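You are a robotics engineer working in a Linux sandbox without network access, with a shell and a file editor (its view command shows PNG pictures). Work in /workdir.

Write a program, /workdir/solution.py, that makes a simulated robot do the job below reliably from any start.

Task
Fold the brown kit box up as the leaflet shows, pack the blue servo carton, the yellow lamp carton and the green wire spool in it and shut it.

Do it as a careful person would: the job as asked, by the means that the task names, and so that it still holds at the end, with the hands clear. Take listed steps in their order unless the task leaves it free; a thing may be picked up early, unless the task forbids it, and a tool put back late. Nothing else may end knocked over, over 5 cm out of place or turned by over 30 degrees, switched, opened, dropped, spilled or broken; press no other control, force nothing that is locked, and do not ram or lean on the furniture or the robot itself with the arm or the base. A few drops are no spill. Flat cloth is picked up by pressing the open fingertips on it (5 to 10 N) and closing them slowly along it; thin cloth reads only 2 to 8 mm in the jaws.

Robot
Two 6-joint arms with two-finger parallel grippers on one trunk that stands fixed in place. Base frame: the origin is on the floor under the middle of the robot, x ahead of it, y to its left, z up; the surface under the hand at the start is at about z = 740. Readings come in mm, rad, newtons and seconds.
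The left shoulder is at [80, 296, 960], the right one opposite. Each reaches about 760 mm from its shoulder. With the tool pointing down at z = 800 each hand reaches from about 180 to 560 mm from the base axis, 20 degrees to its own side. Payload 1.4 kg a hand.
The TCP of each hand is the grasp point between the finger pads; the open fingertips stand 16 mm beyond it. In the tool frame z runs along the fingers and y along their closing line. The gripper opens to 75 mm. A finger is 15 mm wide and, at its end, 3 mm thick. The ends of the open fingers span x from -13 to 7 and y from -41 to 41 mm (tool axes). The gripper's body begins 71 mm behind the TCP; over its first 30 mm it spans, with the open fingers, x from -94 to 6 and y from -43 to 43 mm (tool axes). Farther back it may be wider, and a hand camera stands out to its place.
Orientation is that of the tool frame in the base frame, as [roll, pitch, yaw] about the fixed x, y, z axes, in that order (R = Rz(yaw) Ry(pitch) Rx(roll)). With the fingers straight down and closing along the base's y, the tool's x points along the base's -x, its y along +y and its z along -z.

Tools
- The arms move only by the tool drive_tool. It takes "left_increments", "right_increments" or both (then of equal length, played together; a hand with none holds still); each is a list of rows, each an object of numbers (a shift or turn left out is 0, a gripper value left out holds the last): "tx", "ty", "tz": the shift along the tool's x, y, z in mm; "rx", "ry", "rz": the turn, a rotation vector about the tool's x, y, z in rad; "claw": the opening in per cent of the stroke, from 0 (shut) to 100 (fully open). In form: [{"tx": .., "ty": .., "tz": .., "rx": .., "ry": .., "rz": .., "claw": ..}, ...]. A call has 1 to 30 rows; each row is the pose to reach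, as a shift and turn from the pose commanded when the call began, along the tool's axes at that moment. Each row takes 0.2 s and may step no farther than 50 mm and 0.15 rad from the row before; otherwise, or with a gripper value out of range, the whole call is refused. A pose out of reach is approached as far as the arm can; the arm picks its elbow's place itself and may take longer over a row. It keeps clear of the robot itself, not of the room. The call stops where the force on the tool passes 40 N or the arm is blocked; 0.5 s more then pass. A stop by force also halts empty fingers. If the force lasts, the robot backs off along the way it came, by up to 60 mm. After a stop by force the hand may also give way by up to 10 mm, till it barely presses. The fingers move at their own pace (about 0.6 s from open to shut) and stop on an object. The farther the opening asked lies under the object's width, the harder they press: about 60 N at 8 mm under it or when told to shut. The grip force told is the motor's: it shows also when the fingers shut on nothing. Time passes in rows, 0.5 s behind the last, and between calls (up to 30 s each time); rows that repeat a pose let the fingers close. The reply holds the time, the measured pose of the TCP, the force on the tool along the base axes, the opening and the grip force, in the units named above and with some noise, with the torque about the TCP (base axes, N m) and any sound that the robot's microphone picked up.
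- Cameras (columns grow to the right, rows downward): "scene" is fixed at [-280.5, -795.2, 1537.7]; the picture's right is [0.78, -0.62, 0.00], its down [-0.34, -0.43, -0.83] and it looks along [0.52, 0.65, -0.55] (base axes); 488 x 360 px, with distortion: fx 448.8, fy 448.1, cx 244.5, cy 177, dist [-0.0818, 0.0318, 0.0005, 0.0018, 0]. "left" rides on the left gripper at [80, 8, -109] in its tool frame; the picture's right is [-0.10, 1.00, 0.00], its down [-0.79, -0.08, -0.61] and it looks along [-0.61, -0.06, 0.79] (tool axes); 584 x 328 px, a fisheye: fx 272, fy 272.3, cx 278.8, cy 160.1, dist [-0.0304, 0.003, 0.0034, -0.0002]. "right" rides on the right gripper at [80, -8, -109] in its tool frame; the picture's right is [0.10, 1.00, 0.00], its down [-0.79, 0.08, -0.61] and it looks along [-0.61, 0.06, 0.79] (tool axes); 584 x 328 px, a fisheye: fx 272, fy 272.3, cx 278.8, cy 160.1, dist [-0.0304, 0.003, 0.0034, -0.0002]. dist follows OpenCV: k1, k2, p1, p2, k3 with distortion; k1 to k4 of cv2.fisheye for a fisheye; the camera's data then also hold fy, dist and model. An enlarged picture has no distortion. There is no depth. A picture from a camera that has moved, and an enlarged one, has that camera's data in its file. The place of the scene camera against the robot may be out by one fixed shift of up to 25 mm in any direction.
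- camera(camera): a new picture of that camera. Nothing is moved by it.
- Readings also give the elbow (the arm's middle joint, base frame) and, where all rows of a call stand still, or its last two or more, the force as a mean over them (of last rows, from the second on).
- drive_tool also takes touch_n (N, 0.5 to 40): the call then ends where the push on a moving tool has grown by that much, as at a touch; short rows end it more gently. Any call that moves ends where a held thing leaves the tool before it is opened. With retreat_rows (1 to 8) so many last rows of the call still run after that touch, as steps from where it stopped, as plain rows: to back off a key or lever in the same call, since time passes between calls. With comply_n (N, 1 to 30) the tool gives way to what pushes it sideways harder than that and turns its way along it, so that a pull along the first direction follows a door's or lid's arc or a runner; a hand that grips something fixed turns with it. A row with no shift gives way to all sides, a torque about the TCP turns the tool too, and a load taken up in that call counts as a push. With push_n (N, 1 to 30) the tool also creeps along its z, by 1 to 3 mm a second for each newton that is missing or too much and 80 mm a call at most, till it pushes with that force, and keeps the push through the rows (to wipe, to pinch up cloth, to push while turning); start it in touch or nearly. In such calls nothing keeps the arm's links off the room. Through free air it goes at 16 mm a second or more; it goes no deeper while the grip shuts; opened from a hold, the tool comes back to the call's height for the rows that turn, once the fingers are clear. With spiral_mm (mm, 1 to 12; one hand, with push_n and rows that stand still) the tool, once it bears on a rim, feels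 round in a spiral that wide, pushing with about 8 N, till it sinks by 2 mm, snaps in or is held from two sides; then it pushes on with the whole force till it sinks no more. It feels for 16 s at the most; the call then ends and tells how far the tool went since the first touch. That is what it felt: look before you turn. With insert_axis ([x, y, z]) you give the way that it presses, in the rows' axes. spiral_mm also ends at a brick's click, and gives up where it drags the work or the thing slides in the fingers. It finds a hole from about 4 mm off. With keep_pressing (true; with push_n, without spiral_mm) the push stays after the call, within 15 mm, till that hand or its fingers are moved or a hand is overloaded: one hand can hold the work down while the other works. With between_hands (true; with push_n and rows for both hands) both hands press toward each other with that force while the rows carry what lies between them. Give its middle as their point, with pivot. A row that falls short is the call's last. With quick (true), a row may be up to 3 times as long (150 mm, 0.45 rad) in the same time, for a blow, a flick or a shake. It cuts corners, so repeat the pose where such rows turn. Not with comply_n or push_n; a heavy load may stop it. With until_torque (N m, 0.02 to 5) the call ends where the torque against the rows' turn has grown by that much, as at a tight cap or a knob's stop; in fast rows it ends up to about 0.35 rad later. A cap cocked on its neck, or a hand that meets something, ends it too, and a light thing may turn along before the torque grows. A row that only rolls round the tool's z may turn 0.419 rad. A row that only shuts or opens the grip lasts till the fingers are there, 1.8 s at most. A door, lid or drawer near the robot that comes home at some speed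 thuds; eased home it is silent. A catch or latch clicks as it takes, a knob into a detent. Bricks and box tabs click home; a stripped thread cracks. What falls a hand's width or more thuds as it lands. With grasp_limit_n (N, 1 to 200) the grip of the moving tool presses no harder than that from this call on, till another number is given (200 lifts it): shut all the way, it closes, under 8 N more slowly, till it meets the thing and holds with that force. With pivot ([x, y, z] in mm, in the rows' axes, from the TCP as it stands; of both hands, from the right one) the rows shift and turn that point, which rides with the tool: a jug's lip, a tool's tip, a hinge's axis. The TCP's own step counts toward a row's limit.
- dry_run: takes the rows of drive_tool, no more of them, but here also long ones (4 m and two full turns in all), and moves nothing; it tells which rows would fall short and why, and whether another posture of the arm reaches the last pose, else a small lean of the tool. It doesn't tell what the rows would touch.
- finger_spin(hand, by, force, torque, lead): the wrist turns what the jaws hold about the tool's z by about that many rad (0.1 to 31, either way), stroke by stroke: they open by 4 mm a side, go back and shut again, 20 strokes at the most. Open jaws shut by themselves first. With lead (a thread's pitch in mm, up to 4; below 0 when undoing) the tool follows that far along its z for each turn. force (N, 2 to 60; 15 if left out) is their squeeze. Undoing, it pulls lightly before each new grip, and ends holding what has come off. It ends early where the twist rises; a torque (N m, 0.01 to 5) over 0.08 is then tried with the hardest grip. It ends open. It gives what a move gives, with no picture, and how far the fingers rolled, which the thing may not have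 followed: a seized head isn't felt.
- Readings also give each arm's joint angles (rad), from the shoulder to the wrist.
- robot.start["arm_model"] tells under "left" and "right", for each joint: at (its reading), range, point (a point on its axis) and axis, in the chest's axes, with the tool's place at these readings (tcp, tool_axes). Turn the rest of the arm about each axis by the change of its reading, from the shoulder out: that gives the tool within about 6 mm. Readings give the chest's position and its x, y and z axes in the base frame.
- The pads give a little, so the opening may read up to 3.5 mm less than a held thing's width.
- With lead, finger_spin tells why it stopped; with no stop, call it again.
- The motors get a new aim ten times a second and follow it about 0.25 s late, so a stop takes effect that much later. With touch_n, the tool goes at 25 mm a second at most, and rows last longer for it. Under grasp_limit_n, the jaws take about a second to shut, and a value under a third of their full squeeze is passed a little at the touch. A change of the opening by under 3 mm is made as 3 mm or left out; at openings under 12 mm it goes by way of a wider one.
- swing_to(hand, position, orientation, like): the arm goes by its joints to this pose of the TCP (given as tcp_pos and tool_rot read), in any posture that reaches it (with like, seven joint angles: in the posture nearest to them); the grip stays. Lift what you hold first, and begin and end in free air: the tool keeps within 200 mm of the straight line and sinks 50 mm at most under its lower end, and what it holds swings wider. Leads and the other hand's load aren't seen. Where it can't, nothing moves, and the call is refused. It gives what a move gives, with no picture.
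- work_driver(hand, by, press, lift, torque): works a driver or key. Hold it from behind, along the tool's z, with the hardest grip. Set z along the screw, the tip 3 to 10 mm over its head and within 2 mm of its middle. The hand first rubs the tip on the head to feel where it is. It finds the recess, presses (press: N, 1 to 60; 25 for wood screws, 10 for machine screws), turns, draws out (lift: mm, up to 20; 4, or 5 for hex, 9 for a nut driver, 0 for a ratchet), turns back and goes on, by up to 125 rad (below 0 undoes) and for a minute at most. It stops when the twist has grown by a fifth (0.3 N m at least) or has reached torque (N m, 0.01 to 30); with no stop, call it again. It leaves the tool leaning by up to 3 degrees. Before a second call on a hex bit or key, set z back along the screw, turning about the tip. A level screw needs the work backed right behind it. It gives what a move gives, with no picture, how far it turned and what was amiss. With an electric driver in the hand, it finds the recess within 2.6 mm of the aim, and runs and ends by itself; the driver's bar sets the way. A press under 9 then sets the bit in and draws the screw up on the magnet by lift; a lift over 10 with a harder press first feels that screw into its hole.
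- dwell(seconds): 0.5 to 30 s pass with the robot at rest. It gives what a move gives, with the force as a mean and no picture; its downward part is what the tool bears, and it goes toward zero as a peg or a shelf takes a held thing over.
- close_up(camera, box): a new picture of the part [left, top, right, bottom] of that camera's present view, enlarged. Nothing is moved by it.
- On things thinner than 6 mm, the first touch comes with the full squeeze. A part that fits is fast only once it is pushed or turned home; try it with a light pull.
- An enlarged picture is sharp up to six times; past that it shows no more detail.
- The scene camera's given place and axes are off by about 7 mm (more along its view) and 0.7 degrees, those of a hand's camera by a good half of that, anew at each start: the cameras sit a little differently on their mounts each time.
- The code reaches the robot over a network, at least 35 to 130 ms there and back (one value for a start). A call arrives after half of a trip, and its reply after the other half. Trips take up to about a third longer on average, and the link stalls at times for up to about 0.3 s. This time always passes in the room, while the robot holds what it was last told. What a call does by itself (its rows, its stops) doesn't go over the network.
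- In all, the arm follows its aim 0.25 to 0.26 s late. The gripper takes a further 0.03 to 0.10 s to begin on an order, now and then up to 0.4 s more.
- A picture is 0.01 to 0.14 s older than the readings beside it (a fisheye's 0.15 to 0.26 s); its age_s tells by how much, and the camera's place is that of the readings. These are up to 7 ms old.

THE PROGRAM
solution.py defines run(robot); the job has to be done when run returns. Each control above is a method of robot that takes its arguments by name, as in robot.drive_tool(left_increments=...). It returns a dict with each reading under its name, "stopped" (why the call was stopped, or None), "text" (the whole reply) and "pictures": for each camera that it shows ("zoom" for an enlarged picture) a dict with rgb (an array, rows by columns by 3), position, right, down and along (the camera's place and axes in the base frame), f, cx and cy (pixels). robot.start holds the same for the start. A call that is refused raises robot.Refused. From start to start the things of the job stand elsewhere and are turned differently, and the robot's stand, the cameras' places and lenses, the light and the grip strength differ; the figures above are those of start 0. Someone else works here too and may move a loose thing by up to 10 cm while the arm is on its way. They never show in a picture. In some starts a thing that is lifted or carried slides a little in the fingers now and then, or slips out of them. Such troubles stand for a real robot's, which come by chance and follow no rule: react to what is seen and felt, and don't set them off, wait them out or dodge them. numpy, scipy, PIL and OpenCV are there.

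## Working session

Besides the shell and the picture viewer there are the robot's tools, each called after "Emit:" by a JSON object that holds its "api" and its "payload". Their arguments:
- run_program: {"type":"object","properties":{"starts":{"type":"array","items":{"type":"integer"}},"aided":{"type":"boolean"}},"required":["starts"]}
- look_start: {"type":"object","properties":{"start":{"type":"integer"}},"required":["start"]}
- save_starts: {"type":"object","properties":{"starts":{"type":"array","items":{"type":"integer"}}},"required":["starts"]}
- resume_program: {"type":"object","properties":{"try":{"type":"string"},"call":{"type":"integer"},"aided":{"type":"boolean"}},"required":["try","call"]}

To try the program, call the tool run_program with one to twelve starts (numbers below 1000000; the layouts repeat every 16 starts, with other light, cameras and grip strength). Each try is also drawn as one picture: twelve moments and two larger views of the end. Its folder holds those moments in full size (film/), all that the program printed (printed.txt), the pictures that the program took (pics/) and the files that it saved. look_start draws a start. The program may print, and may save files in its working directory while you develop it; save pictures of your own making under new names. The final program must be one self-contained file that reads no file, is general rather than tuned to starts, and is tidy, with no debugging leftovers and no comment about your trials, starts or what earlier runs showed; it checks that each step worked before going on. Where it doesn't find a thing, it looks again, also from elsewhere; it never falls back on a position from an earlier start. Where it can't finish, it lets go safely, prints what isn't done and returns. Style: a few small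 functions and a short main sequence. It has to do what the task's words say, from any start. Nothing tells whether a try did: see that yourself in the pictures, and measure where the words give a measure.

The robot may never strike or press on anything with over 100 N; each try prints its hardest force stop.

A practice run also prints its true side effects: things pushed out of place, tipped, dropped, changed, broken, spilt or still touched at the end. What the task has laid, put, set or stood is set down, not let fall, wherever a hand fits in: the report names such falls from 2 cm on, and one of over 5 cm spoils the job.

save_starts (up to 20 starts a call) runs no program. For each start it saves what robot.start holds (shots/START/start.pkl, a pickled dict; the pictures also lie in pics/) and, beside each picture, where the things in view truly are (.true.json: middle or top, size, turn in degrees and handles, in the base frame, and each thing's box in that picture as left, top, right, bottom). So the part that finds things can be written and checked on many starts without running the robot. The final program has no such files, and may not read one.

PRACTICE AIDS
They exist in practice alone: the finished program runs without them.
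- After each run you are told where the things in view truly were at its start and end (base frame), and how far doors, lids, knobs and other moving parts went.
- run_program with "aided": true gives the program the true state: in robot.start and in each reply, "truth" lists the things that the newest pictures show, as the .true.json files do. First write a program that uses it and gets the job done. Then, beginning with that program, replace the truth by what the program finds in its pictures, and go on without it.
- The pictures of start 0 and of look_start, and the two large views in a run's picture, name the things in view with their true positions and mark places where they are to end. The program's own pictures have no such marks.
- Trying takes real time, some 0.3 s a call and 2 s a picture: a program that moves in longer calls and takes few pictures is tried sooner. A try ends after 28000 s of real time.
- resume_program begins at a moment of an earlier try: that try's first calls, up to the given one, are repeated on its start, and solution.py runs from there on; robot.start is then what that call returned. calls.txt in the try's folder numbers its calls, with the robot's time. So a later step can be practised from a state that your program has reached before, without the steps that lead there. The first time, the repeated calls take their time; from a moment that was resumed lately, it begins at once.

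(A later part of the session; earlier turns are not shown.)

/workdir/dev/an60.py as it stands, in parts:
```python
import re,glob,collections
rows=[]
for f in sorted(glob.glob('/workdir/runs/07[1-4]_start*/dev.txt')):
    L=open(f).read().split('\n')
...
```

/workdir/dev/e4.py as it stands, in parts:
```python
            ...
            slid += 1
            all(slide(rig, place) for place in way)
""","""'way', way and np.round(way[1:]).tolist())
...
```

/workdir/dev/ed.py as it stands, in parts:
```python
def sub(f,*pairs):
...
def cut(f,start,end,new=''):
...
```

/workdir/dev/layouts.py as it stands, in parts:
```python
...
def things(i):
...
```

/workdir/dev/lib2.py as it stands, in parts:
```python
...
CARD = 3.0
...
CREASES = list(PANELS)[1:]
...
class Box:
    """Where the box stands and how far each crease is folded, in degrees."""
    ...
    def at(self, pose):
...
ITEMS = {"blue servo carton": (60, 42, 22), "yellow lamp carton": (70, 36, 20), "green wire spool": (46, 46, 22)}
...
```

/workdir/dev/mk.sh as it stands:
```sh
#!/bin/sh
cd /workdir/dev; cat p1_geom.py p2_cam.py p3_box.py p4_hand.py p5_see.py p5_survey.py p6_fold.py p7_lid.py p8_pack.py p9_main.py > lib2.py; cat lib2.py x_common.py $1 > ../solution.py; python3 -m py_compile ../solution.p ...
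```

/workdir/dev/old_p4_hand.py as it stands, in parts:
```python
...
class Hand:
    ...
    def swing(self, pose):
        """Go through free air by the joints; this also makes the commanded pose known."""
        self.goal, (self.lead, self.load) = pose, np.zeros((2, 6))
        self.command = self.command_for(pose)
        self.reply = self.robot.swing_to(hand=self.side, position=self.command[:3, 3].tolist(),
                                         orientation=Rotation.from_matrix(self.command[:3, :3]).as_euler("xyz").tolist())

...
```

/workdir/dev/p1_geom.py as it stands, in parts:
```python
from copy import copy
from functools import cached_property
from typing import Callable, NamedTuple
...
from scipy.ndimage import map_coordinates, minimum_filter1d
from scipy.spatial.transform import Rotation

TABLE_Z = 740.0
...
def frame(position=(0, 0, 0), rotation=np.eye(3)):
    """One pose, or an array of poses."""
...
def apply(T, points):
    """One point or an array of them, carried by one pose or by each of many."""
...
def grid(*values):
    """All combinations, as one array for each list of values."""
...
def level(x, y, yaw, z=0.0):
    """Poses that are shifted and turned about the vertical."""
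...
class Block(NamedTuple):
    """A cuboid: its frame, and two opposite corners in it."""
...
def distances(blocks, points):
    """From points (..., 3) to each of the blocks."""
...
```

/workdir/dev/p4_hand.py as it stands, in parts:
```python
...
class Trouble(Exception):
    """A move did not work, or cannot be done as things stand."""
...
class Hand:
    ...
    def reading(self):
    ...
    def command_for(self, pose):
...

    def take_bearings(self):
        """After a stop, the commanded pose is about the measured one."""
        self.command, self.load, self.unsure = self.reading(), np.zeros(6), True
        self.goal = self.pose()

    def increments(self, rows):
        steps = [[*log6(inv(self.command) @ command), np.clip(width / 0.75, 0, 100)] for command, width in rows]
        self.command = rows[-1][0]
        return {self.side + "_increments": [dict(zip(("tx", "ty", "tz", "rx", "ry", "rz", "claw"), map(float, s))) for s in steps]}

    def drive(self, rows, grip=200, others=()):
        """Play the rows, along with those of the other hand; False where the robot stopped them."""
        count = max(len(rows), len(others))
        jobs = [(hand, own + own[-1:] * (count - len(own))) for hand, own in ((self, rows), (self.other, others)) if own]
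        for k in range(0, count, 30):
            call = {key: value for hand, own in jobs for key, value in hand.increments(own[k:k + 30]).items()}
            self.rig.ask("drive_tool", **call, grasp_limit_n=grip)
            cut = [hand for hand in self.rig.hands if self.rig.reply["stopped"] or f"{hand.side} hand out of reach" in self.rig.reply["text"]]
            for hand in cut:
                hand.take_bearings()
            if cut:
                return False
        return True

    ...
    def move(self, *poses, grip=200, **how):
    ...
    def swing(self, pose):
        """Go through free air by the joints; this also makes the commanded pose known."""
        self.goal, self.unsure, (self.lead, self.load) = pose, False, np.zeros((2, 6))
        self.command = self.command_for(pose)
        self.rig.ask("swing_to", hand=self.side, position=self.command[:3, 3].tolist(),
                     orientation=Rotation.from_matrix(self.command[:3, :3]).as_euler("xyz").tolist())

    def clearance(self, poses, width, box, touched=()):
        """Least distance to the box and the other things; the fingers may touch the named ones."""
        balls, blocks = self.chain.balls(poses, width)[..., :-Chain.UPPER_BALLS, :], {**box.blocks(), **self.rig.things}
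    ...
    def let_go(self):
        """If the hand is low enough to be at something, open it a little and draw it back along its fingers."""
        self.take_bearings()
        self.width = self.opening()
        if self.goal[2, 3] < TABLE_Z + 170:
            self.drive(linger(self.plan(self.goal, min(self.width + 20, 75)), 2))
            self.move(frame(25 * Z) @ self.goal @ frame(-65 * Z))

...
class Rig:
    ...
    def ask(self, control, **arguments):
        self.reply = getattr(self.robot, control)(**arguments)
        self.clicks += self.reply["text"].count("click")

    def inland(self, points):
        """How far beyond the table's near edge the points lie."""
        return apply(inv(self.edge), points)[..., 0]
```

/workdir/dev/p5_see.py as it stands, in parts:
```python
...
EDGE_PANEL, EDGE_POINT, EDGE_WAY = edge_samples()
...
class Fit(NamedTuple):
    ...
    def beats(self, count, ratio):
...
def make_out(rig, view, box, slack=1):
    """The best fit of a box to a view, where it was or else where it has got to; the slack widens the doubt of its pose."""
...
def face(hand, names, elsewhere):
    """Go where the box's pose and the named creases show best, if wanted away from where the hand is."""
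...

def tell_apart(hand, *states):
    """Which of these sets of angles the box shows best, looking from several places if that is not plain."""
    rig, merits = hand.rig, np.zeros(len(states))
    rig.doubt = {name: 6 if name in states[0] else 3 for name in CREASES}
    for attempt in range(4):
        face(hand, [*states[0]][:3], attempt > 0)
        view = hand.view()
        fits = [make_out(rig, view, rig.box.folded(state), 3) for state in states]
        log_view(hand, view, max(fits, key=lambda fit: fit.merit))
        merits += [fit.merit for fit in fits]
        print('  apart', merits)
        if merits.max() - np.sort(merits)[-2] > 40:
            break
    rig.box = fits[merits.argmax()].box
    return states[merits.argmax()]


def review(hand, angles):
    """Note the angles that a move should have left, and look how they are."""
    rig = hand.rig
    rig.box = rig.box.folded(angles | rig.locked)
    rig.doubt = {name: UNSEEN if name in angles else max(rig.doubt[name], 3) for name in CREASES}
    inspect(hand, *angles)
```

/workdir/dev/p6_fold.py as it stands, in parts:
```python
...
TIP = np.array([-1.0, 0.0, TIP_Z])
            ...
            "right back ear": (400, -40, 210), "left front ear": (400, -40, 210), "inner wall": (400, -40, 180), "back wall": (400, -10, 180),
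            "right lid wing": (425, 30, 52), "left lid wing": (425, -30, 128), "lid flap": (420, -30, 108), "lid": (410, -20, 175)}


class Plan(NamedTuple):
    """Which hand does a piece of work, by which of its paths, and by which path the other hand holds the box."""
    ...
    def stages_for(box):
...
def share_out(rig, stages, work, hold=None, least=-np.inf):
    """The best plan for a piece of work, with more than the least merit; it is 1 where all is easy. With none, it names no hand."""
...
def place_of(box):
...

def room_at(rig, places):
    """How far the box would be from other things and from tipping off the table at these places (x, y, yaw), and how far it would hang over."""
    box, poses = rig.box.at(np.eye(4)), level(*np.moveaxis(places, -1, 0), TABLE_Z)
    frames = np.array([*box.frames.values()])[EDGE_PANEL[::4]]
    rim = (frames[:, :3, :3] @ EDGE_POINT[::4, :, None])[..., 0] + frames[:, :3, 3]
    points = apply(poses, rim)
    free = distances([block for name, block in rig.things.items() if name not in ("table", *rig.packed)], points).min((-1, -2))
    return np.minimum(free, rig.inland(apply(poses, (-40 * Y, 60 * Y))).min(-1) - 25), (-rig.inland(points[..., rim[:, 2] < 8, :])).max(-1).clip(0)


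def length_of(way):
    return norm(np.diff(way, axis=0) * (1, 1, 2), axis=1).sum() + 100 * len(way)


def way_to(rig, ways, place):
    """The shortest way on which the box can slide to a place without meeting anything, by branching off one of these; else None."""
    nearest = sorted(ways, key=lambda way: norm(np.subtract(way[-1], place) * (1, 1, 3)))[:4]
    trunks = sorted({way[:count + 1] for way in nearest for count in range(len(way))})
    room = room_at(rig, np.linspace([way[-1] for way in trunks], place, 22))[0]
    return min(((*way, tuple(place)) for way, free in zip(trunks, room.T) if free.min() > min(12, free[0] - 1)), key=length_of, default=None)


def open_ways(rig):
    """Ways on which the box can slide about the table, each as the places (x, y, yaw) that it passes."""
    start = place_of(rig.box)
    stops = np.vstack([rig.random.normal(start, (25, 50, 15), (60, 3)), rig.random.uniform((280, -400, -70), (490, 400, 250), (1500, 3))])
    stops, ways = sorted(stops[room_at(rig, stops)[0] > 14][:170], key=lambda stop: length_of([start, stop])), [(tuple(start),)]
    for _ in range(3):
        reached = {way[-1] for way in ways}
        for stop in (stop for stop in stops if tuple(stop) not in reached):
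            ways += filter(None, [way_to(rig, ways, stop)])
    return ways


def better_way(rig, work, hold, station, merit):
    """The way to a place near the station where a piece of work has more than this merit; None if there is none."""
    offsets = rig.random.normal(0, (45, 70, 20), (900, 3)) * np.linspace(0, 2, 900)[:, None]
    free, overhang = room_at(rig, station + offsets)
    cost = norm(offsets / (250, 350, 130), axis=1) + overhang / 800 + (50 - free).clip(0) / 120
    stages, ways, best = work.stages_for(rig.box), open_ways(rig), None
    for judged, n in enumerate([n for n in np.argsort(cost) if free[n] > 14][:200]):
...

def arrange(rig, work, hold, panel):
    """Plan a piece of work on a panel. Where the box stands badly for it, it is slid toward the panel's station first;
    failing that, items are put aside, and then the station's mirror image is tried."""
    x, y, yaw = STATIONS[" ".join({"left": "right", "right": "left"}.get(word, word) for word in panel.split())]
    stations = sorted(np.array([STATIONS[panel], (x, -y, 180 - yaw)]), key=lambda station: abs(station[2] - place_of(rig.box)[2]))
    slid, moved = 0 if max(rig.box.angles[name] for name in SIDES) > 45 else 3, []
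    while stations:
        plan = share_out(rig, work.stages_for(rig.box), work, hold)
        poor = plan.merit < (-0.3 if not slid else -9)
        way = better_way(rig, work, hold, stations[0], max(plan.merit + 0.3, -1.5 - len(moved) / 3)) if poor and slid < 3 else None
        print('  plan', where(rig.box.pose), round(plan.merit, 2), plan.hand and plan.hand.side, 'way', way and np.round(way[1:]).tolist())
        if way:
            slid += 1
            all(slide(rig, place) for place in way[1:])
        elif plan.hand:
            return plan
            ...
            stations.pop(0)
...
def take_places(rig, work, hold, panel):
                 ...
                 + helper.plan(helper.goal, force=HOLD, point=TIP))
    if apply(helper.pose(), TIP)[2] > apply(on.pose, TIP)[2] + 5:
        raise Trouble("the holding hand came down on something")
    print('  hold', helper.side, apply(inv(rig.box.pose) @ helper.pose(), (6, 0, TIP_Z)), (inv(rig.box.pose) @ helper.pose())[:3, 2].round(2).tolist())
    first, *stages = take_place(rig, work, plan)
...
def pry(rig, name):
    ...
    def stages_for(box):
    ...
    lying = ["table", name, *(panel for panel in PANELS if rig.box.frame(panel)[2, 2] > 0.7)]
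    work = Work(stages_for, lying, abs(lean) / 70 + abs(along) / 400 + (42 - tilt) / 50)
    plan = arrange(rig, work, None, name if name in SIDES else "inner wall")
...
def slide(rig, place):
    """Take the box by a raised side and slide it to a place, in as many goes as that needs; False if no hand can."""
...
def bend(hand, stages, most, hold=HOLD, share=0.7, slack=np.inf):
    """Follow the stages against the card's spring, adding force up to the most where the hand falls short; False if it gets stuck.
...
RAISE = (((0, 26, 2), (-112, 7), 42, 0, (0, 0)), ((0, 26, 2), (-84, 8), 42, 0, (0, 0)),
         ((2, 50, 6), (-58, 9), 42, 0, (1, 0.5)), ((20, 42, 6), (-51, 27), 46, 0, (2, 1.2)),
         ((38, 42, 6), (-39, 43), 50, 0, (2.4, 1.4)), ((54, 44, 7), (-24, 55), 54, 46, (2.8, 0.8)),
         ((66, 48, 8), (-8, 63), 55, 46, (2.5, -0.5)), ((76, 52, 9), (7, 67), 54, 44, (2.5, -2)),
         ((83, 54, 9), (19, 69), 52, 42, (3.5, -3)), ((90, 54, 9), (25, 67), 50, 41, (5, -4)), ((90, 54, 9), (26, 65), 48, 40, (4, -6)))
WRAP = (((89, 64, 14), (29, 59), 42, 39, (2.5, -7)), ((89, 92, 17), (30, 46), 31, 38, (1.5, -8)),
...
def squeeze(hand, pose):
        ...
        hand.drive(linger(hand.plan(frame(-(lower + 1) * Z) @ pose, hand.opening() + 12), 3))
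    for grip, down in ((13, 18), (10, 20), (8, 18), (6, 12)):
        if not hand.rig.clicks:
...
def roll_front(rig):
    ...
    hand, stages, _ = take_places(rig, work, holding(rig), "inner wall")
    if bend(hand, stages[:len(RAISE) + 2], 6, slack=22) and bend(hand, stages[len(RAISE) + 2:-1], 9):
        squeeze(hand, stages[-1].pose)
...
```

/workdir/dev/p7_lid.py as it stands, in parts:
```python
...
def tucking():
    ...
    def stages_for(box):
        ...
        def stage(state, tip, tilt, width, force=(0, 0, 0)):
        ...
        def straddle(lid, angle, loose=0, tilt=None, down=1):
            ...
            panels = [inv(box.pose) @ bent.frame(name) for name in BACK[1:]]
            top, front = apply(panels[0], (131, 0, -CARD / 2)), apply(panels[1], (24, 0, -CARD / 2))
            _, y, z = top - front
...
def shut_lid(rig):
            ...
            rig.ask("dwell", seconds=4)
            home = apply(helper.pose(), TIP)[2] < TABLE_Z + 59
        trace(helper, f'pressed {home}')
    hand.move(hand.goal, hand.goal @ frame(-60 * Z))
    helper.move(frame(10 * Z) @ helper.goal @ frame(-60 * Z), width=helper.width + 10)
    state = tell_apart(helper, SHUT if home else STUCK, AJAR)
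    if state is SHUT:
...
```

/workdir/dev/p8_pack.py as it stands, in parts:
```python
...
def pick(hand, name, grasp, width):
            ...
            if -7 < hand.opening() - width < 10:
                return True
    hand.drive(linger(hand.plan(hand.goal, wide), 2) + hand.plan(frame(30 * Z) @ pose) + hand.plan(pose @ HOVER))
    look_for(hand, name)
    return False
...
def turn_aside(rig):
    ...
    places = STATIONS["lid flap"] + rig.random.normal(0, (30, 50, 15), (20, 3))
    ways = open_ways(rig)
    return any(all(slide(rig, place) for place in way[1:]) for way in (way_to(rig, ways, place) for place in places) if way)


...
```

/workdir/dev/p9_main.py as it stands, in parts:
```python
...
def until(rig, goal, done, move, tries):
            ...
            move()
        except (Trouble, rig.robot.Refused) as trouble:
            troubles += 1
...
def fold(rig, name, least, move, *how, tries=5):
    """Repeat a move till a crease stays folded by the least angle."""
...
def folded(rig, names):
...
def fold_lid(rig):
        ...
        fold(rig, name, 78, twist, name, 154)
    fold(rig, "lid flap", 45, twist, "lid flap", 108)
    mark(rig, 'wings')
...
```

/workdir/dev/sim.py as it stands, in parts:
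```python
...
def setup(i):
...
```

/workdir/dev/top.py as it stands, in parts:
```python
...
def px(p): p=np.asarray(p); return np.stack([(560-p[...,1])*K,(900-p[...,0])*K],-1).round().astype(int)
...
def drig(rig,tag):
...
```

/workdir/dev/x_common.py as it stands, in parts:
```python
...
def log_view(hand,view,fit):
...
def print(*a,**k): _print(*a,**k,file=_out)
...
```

```bash
cd /workdir/dev; cat > e80.py <<'EOF'
from ed import *
sub('p1_geom.py',("from copy import copy\n","import re\nfrom copy import copy\n"),
 ("from scipy.spatial.transform import Rotation\n","from scipy.sparse.csgraph import dijkstra\nfrom scipy.spatial import KDTree\nfrom scipy.spatial.transform import Rotation\n"))
cut('p4_hand.py','    def take_bearings(self):','    def increments','''    def followed(self):
        """Whether the last call ran as commanded; if not, the hand takes its bearings from where it is."""
        stopped, complaints = self.rig.reply["stopped"], re.findall(self.side + " hand out of reach.*", self.rig.reply["text"])
        short = max(map(float, re.findall(r"short by ([\\d.]+) mm", " ".join(complaints))), default=0)
        self.unsure |= bool(stopped or complaints)
        if stopped:
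            self.command, self.load = self.reading(), np.zeros(6)
            self.goal = self.pose()
        elif short > 15:
            self.goal = self.pose()
            self.command = self.command_for(self.goal)
        return not stopped and short <= 15

''')
cut('p4_hand.py','            cut = [hand for hand','        return True\n\n    def shortfall','''            if not all([hand.followed() for hand in self.rig.hands]):
                return False
''')
sub('p4_hand.py',("        self.take_bearings()\n",""),
("""        self.goal, self.unsure, (self.lead, self.load) = pose, False, np.zeros((2, 6))
""","""        self.goal, (self.lead, self.load) = pose, np.zeros((2, 6))
"""),
("""as_euler("xyz").tolist())

    def clearance""","""as_euler("xyz").tolist())
        self.unsure = False

    def clearance"""),
("""        self.reply = getattr(self.robot, control)(**arguments)
""","""        try:
            self.reply = getattr(self.robot, control)(**arguments)
        except self.robot.Refused as refusal:
            raise Trouble(refusal) from refusal
"""))
sub('p9_main.py',("except (Trouble, rig.robot.Refused) as trouble","except Trouble as trouble"),('fold(rig, "lid flap", 45, twist, "lid flap", 108)','fold(rig, "lid flap", 58, twist, "lid flap", 126)'))
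cut('p6_fold.py','def room_at(','def arrange(','''def room_at(rig, places):
    """How far the box would be from each other thing and from tipping off the table at these places (x, y, yaw), and how far it would hang over."""
    box, poses = rig.box.at(np.eye(4)), level(*np.moveaxis(places, -1, 0), TABLE_Z)
    frames = np.array([*box.frames.values()])[EDGE_PANEL[::4]]
    rim = (frames[:, :3, :3] @ EDGE_POINT[::4, :, None])[..., 0] + frames[:, :3, 3]
    points = apply(poses, np.c_[rim[:, :2], rim[:, 2].clip(11)])
    cores = [Block(pose, np.add(low, 10), np.subtract(high, 10)) for name, (pose, low, high) in rig.things.items() if name not in ("table", *rig.packed)]
    footing = rig.inland(apply(poses, (-40 * Y, 60 * Y))).min(-1, keepdims=True) - 25
    return np.concatenate([distances(cores, points).min(-2) - 10, footing], -1), (-rig.inland(points[..., rim[:, 2] < 8, :])).max(-1).clip(0)


def passable(rig, places):
    """Whether at these places the box keeps clear of each thing, or at least is no nearer to it than now."""
    return (room_at(rig, places)[0] > np.minimum(14, room_at(rig, place_of(rig.box))[0] - 2)).all(-1)


def ways_to(rig, goals):
    """The ways on which the box can slide to free places, each in small steps from its goal back."""
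    start = place_of(rig.box)
    stops = np.vstack([rig.random.normal(start, np.outer(np.linspace(0.5, 3, 1000), STRIDE)), PLACES])
    places = np.vstack([goals, start, *(some[passable(rig, some)] for some in np.array_split(stops, 60))])
    tree = KDTree(places / STRIDE)
    before = dijkstra(tree.sparse_distance_matrix(tree, 1.45), indices=len(goals), return_predecessors=True)[1]

    def way_from(n):
        return [places[n], *way_from(before[n])] if before[n] >= 0 else []

    return [way for way in map(way_from, range(len(goals))) if way]


def legs(rig, way):
    """The ends of the straight legs that a way can be cut down to."""
    ends = [place_of(rig.box)]
    while way:
        n = np.r_[passable(rig, np.linspace(ends[-1], way, 24)).all(0)[:-1], True].argmax()
        ends, way = [*ends, way[n]], way[:n]
    return ends[1:]


def better_way(rig, work, hold, station, merit):
    """The legs of a way to a place near the station where a piece of work has more than this merit; none if there is no such place."""
    offsets = rig.random.normal(0, (45, 70, 20), (900, 3)) * np.linspace(0, 2, 900)[:, None]
    room, overhang = room_at(rig, station + offsets)
    order = np.argsort(norm(offsets / (250, 350, 130), axis=1) + overhang / 800 + (50 - room.min(1)).clip(0) / 120)
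    stages, best = work.stages_for(rig.box), []
    for judged, way in enumerate(ways_to(rig, station + offsets[order[room[order].min(1) > 14]])[:200]):
        pose = level(*way[0], TABLE_Z)
        moved = [stage._replace(box=stage.box.at(pose), pose=pose @ inv(rig.box.pose) @ stage.pose) for stage in stages]
        plan = share_out(rig, moved, work, hold, merit)
        if plan.hand:
            best, merit = way, plan.merit + 0.1
        if best and merit > 0.5 - judged / 80:
            break
    return legs(rig, best)


''')
sub('p6_fold.py',
("""(410, -20, 175)}
""","""(410, -20, 175)}
STRIDE = np.array([20.0, 25.0, 8.0])
PLACES = np.stack(grid(np.arange(260, 501, 20), np.arange(-450, 451, 25), np.arange(-80, 257, 8)), -1)
"""),
("if poor and slid < 3 else None","if poor and slid < 3 else []"),
("'way', way and np.round(way[1:]).tolist())","'way', np.round(way).tolist() or None)"),
("for place in way[1:])","for place in way)"),
("abs(lean) / 70 + abs(along) / 400 + (42 - tilt) / 50)","abs(lean) / 70 + (abs(lean) - 20).clip(0) / 8 + abs(along) / 400 + (42 - tilt) / 50)"),
("""((54, 44, 7), (-24, 55), 54, 46, (2.8, 0.8)),
         ((66, 48, 8), (-8, 63), 55, 46, (2.5, -0.5)), ((76, 52, 9), (7, 67), 54, 44, (2.5, -2)),
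         ((83, 54, 9), (19, 69), 52, 42, (3.5, -3)), ((90, 54, 9), (25, 67), 50, 41, (5, -4)), ((90, 54, 9), (26, 65), 48, 40, (4, -6)))""",
"""((54, 44, 7), (-22, 62), 54, 46, (1.6, 0.4)),
         ((64, 46, 8), (-3, 77), 55, 46, (1.5, 0.8)), ((76, 50, 9), (12, 75), 54, 44, (1.7, -1)),
         ((85, 54, 9), (20, 70), 52, 42, (2.5, -2)), ((90, 54, 9), (25, 67), 50, 41, (3.5, -3)), ((90, 54, 9), (26, 65), 48, 40, (3.5, -5)))"""),
("bend(hand, stages[:len(RAISE) + 2], 6, slack=22)","bend(hand, stages[:len(RAISE) + 2], 4, slack=22)"),
("((13, 18), (10, 20), (8, 18), (6, 12))","((13, 18), (13, 26), (17, 29), (10, 26), (7, 18))"),
("""    if apply(helper.pose(), TIP)[2] > apply(on.pose, TIP)[2] + 5:
""","""    if apply(helper.pose(), TIP)[2] > apply(on.pose, TIP)[2] + 5:
        print('  high', apply(inv(rig.box.pose) @ helper.pose(), TIP), apply(inv(rig.box.pose) @ on.pose, TIP), (inv(rig.box.pose) @ on.pose)[:3, :3].T.round(2).tolist())
"""))
sub('p8_pack.py',("""    ways = open_ways(rig)
    return any(all(slide(rig, place) for place in way[1:]) for way in (way_to(rig, ways, place) for place in places) if way)
""","""    return any(all(slide(rig, place) for place in legs(rig, way)) for way in ways_to(rig, places[passable(rig, places)])[:1])
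"""))
sub('p7_lid.py',("apply(panels[1], (24, 0, -CARD / 2))","apply(panels[1], (27, 0, -CARD / 2))"),("TABLE_Z + 59","TABLE_Z + 54.5"),
("    helper.move(frame(10 * Z) @ helper.goal @ frame(-60 * Z), width=helper.width + 10)\n","    helper.move(frame(10 * Z) @ helper.goal @ frame(-60 * Z), tuck[1].pose, width=helper.width + 10)\n"))
cut('p5_see.py','def tell_apart(','def review(','''def tell_apart(hand, *states):
    """Which of these sets of angles the box shows best, looking from several places if that is not plain."""
    rig, merits = hand.rig, np.zeros(len(states))
    rig.doubt = {name: 6 if name in states[0] else 3 for name in CREASES}
    for attempt in range(5):
        face(hand, [*states[0]][:3], attempt > 0)
        view = hand.view()
        fits = [make_out(rig, view, rig.box.folded(state), 3) for state in states]
        log_view(hand, view, max(fits, key=lambda fit: fit.merit))
        if any(fit.beats(40, 2.5) for fit in fits):
            merits += [fit.merit for fit in fits]
            rig.box = fits[merits.argmax()].box
        print('  apart', merits)
        if merits.max() - np.sort(merits)[-2] > 40 - 6 * attempt:
            break
    if not merits.any():
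        raise Trouble("the box cannot be made out")
    return states[merits.argmax()]


''')
EOF
python3 e80.py && ./mk.sh x24.py && export OMP_NUM_THREADS=1 && (timeout 560 python3 sim.py 2 4 8 > s1.txt 2>&1 & timeout 560 python3 sim.py 13 14 9 > s2.txt 2>&1; wait; cat s1.txt s2.txt)
```

```text
2  PRrs:0.6r PRrs:0.6r PRrs:0.6r TUrs:-0.7r PUrs:X>[422,-82,165]~:0.1l PRls:0.7r PRls:0.7r PRls:0.7r PRls:0.7r TUls:-0.7r>[396,-81,147]~:0.2r PUls:-0.4r>[393,-78,140]~:0.1r PUlbe:-0.1r PUrfe:0.8l PUrbe:X>[378,-85,204]~:0.3r PUlfe:-0.1l PRiw:0.2r PRiw:0.2r PRiw:0.2r RO:X>[406,-63,178]~:-0.2l SE:0.9l PRlf:1.0r PRlf:1.0r PRlf:1.0r RAL:0.4r TWrlw:X>[446,-1,46]~~:-0.2l TWllw:X>[434,-23,129]~~:0.7r TWlf:X>[452,-62,103]~:-0.1l:X>[410,-20,175]~~:0.8r Tb-1.97 Ty-0.61 Tg0.38 SH:0.8r MARK end t860 cpu98
4  PRrs:1.0r PRrs:1.0r PRrs:1.0r TUrs:0.1r PUrs:0.2l PRls:1.0r PRls:1.0r PRls:1.0r TUls:0.2r PUls:X>[318,-153,138]~~~~:0.2r PUlbe:-0.8r>[309,-44,175]~~~~~:-0.1r PUrfe:X>[327,-192,122]~~~~~:0.5l PUrbe:X Tg-2.34:X Tb-1.23:X Ty-3.06L:X:X !TROUBLE the work is out of reach! PUrbe:X Tg-1.63:X Ty-2.95L:X Tb-1.49:X:X !TROUBLE the work is out of reach! PUrbe:X Tg-1.85:X Ty-3.36L:X Tb-1.03:X:X !TROUBLE the work is out of reach! PUrbe:X Tg-2.02:X Ty-2.89L:X Tb-1.49L:X:X !TROUBLE the work is out of reach! PUrbe:X Tg-1.99:X Ty-2.98L:X Tb-1.16L:X:X !TROUBLE the work is out of reach! !TROUBLE folding the right back ear! PUrbe:X Tg-1.52:X Ty-2.96L:X:X Tb-1.96L:X !TROUBLE the work is out of reach! PUrbe:X Tg-1.7:X Ty-3.3L:X Tb-1.31L:X:X !TROUBLE the work is out of reach! PUrbe:X Tg-1.71:X Ty-3.03L:X:X Tb-1.84L:X !TROUBLE the work is out of reach! PUrbe:X Tg-1.57:X Ty-2.99L:X Tb-1.39L:X:X !TROUBLE the work is out of reach! PUrbe:X Tg-1.79:X Ty-3.23L:X:X Tb-1.72L:X !TROUBLE the work is out of reach! !TROUBLE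 folding the right back ear! PUrbe:X Tg-1.87:X Ty-3.18L:X:X Tb-2.35L:X !TROUBLE the work is out of reach! PUrbe:X Ty-2.99L:X Tg-1.56:X:X>[404,-56,36]~~~:0.5l PUlfe:0.8r PRiw:1.0r PRiw:1.0r PRiw:1.0r RO:X>[392,9,-3]~:-0.1r SE:1.0r PRlf:X>[399,-187,-2]~~~~~~:0.7l PRlf:0.7l PRlf:0.7l RAL:0.6l TWrlw:X>[430,12,50]~:-0.2l TWllw:X>[435,-33,127]~~:0.4r TWlf:X>[460,-48,113]~:-0.6l:X>[410,-21,174]~:0.2r Tb-2.24L Ty-10.24 Ty-7.29 Ty-4.55 Ty-3.33 Ty-inf Ty-4.65 Ty-8.76L Ty-5.04 Ty-4.49 Ty-3.73 Ty-inf Ty-4.32 Ty-7.14 Ty-4.44 Ty-4.46 Ty-4.49 Ty-2.91 Tg0.12 SH:0.2r MARK end t1752 cpu344
13  PRls:0.9r PRls:0.9r PRls:0.9r PRls:0.9r TUls:0.5r PUls:0.2r PRrs:X>[294,-145,130]~:0.6r PRrs:0.6r PRrs:0.5r PRrs:0.5r TUrs:X>[396,64,156]~~~:0.2r PUrs:X Tb-0.78:X>[347,-135,119]~~~:-0.3l PUlbe:-1.0r>[371,25,162]~~~:0.3r PUrfe:-0.0l PUrbe:X Ty-1.46:X Tg-1.15:X>[501,11,147]~:-0.8r PUlfe:X>[365,7,170]~:-0.0l PRiw:X>[402,-13,145]~:0.9l PRiw:0.9l PRiw:0.9l RO:-0.6l>[394,22,160]~:0.4l SE:1.0l PRlf:0.8r PRlf:0.8r PRlf:0.8r RAL:X Tg-1.17:X:X>[410,-12,-1]~~~~:0.5l TWrlw:X>[437,26,50]~:-0.1l TWllw:X>[436,-33,127]~~:0.5r TWlf:X>[458,-44,113]~:-0.3l:X>[411,-18,175]~:-0.1r Tb-inf Tb-6.13 Tb-inf Tb-5.64 Tb-inf Tb-4.87 Tb-2.11 Ty-1.17 Tg-inf Tg-4.07 Tg-2.02 SH:-0.1r MARK end t1075 cpu165
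```

```bash
cd /workdir/dev; cat > t80.py <<'EOF'
from sim import *
import time
rig=setup(4)
rig.box=Box(level(327,-192,122,740),{'right side':88,'left side':88,'left back ear':90,'right front ear':90,'right back ear':-35,'left front ear':-35})
im=drig(rig,4)
e=rig.edge; cv2.line(im,tuple(px(apply(e,(0,-900,0))).tolist()),tuple(px(apply(e,(0,900,0))).tolist()),(0,0,255))
r0=setup(4); im0=drig(r0,4)
print(room_at(rig,place_of(rig.box)),[n for n in rig.things if n!='table'])
for n in ITEMS: del rig.things[n]
t=time.process_time(); free=np.concatenate([passable(rig,s) for s in np.array_split(PLACES,60)]); print(time.process_time()-t)
F=free.reshape(13,37,-1)
# yaw vs y : min / count of x
m=F.sum(0); img=cv2.resize((m*19).astype('u1').T,None,fx=8,fy=6,interpolation=0)
top=np.hstack([im0,im]); pad=np.zeros((img.shape[0],top.shape[1],3),'u1'); pad[:,:img.shape[1]]=img[...,None]
cv2.imwrite('/workdir/v/a.png',np.vstack([top,pad]))
ys=np.arange(-450,451,25); xs=np.arange(260,501,20); ws=np.arange(-80,257,8)
for k,w in enumerate(ws):
    if F[:,:,k].any(): i,j=np.nonzero(F[:,:,k]); print(w,len(i),xs[i].min(),xs[i].max(),ys[j].min(),ys[j].max())
    else: print(w,0)
EOF
OMP_NUM_THREADS=1 python3 t80.py; cat s1.txt | tail -1 | cut -c1-700;  cat s2.txt | tail -2| cut -c1-900
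```

```text
(array([ 19.1,  81.4, 411.4, 134. , 133.6,  93.3,  32.3,  45.3, 185. ]), np.float64(0.0)) ['shelf', 'trunk', 'left post', 'right post', 'blue servo carton', 'yellow lamp carton', 'green wire spool', 'leaflet']
3.10728881
-80 74 300 500 -125 100
-72 93 260 500 -200 125
-64 110 260 500 -225 125
-56 128 260 500 -275 125
-48 137 260 500 -300 125
-40 119 260 500 -275 100
-32 103 260 500 -250 100
-24 89 260 500 -225 100
-16 76 260 500 -200 75
-8 65 260 500 -200 75
0 58 260 500 -175 75
8 54 260 500 -175 75
16 44 300 500 -150 50
24 41 320 500 -150 50
32 39 340 500 -150 50
40 34 360 500 -125 50
48 29 380 500 -100 50
56 24 400 500 -75 50
64 23 420 500 -75 75
72 21 440 500 -75 75
80 24 420 500 -100 75
88 33 420 500 -100 75
96 30 440 500 -100 100
104 42 260 500 -225 100
112 69 260 500 -250 125
120 89 260 500 -275 125
128 100 260 500 -275 125
136 90 260 500 -300 125
144 74 260 500 -200 125
152 57 260 500 -150 100
160 40 260 500 -125 100
168 25 260 500 -100 100
176 8 260 500 -75 100
184 0
192 0
200 0
208 0
216 0
224 2 480 500 75 75
232 5 440 500 50 75
240 9 400 500 25 75
248 20 360 500 -25 100
256 34 300 500 -50 100
4  PRrs:1.0r PRrs:1.0r PRrs:1.0r TUrs:0.1r PUrs:0.2l PRls:1.0r PRls:1.0r PRls:1.0r TUls:0.2r PUls:X>[318,-153,138]~~~~:0.2r PUlbe:-0.8r>[309,-44,175]~~~~~:-0.1r PUrfe:X>[327,-192,122]~~~~~:0.5l PUrbe:X Tg-2.34:X Tb-1.23:X Ty-3.06L:X:X !TROUBLE the work is out of reach! PUrbe:X Tg-1.63:X Ty-2.95L:X Tb-1.49:X:X !TROUBLE the work is out of reach! PUrbe:X Tg-1.85:X Ty-3.36L:X Tb-1.03:X:X !TROUBLE the work is out of reach! PUrbe:X Tg-2.02:X Ty-2.89L:X Tb-1.49L:X:X !TROUBLE the work is out of reach! PUrbe:X Tg-1.99:X Ty-2.98L:X Tb-1.16L:X:X !TROUBLE the work is out of reach! !TROUBLE folding the right back ear! PUrbe:X Tg-1.52:X Ty-2.96L:X:X Tb-1.96L:X !TROUBLE the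 work is out of reach! PUrbe:X Tg
13  PRls:0.9r PRls:0.9r PRls:0.9r PRls:0.9r TUls:0.5r PUls:0.2r PRrs:X>[294,-145,130]~:0.6r PRrs:0.6r PRrs:0.5r PRrs:0.5r TUrs:X>[396,64,156]~~~:0.2r PUrs:X Tb-0.78:X>[347,-135,119]~~~:-0.3l PUlbe:-1.0r>[371,25,162]~~~:0.3r PUrfe:-0.0l PUrbe:X Ty-1.46:X Tg-1.15:X>[501,11,147]~:-0.8r PUlfe:X>[365,7,170]~:-0.0l PRiw:X>[402,-13,145]~:0.9l PRiw:0.9l PRiw:0.9l RO:-0.6l>[394,22,160]~:0.4l SE:1.0l PRlf:0.8r PRlf:0.8r PRlf:0.8r RAL:X Tg-1.17:X:X>[410,-12,-1]~~~~:0.5l TWrlw:X>[437,26,50]~:-0.1l TWllw:X>[436,-33,127]~~:0.5r TWlf:X>[458,-44,113]~:-0.3l:X>[411,-18,175]~:-0.1r Tb-inf Tb-6.13 Tb-inf Tb-5.64 Tb-inf Tb-4.87 Tb-2.11 Ty-1.17 Tg-inf Tg-4.07 Tg-2.02 SH:-0.1r MARK end t1075 cpu165
```

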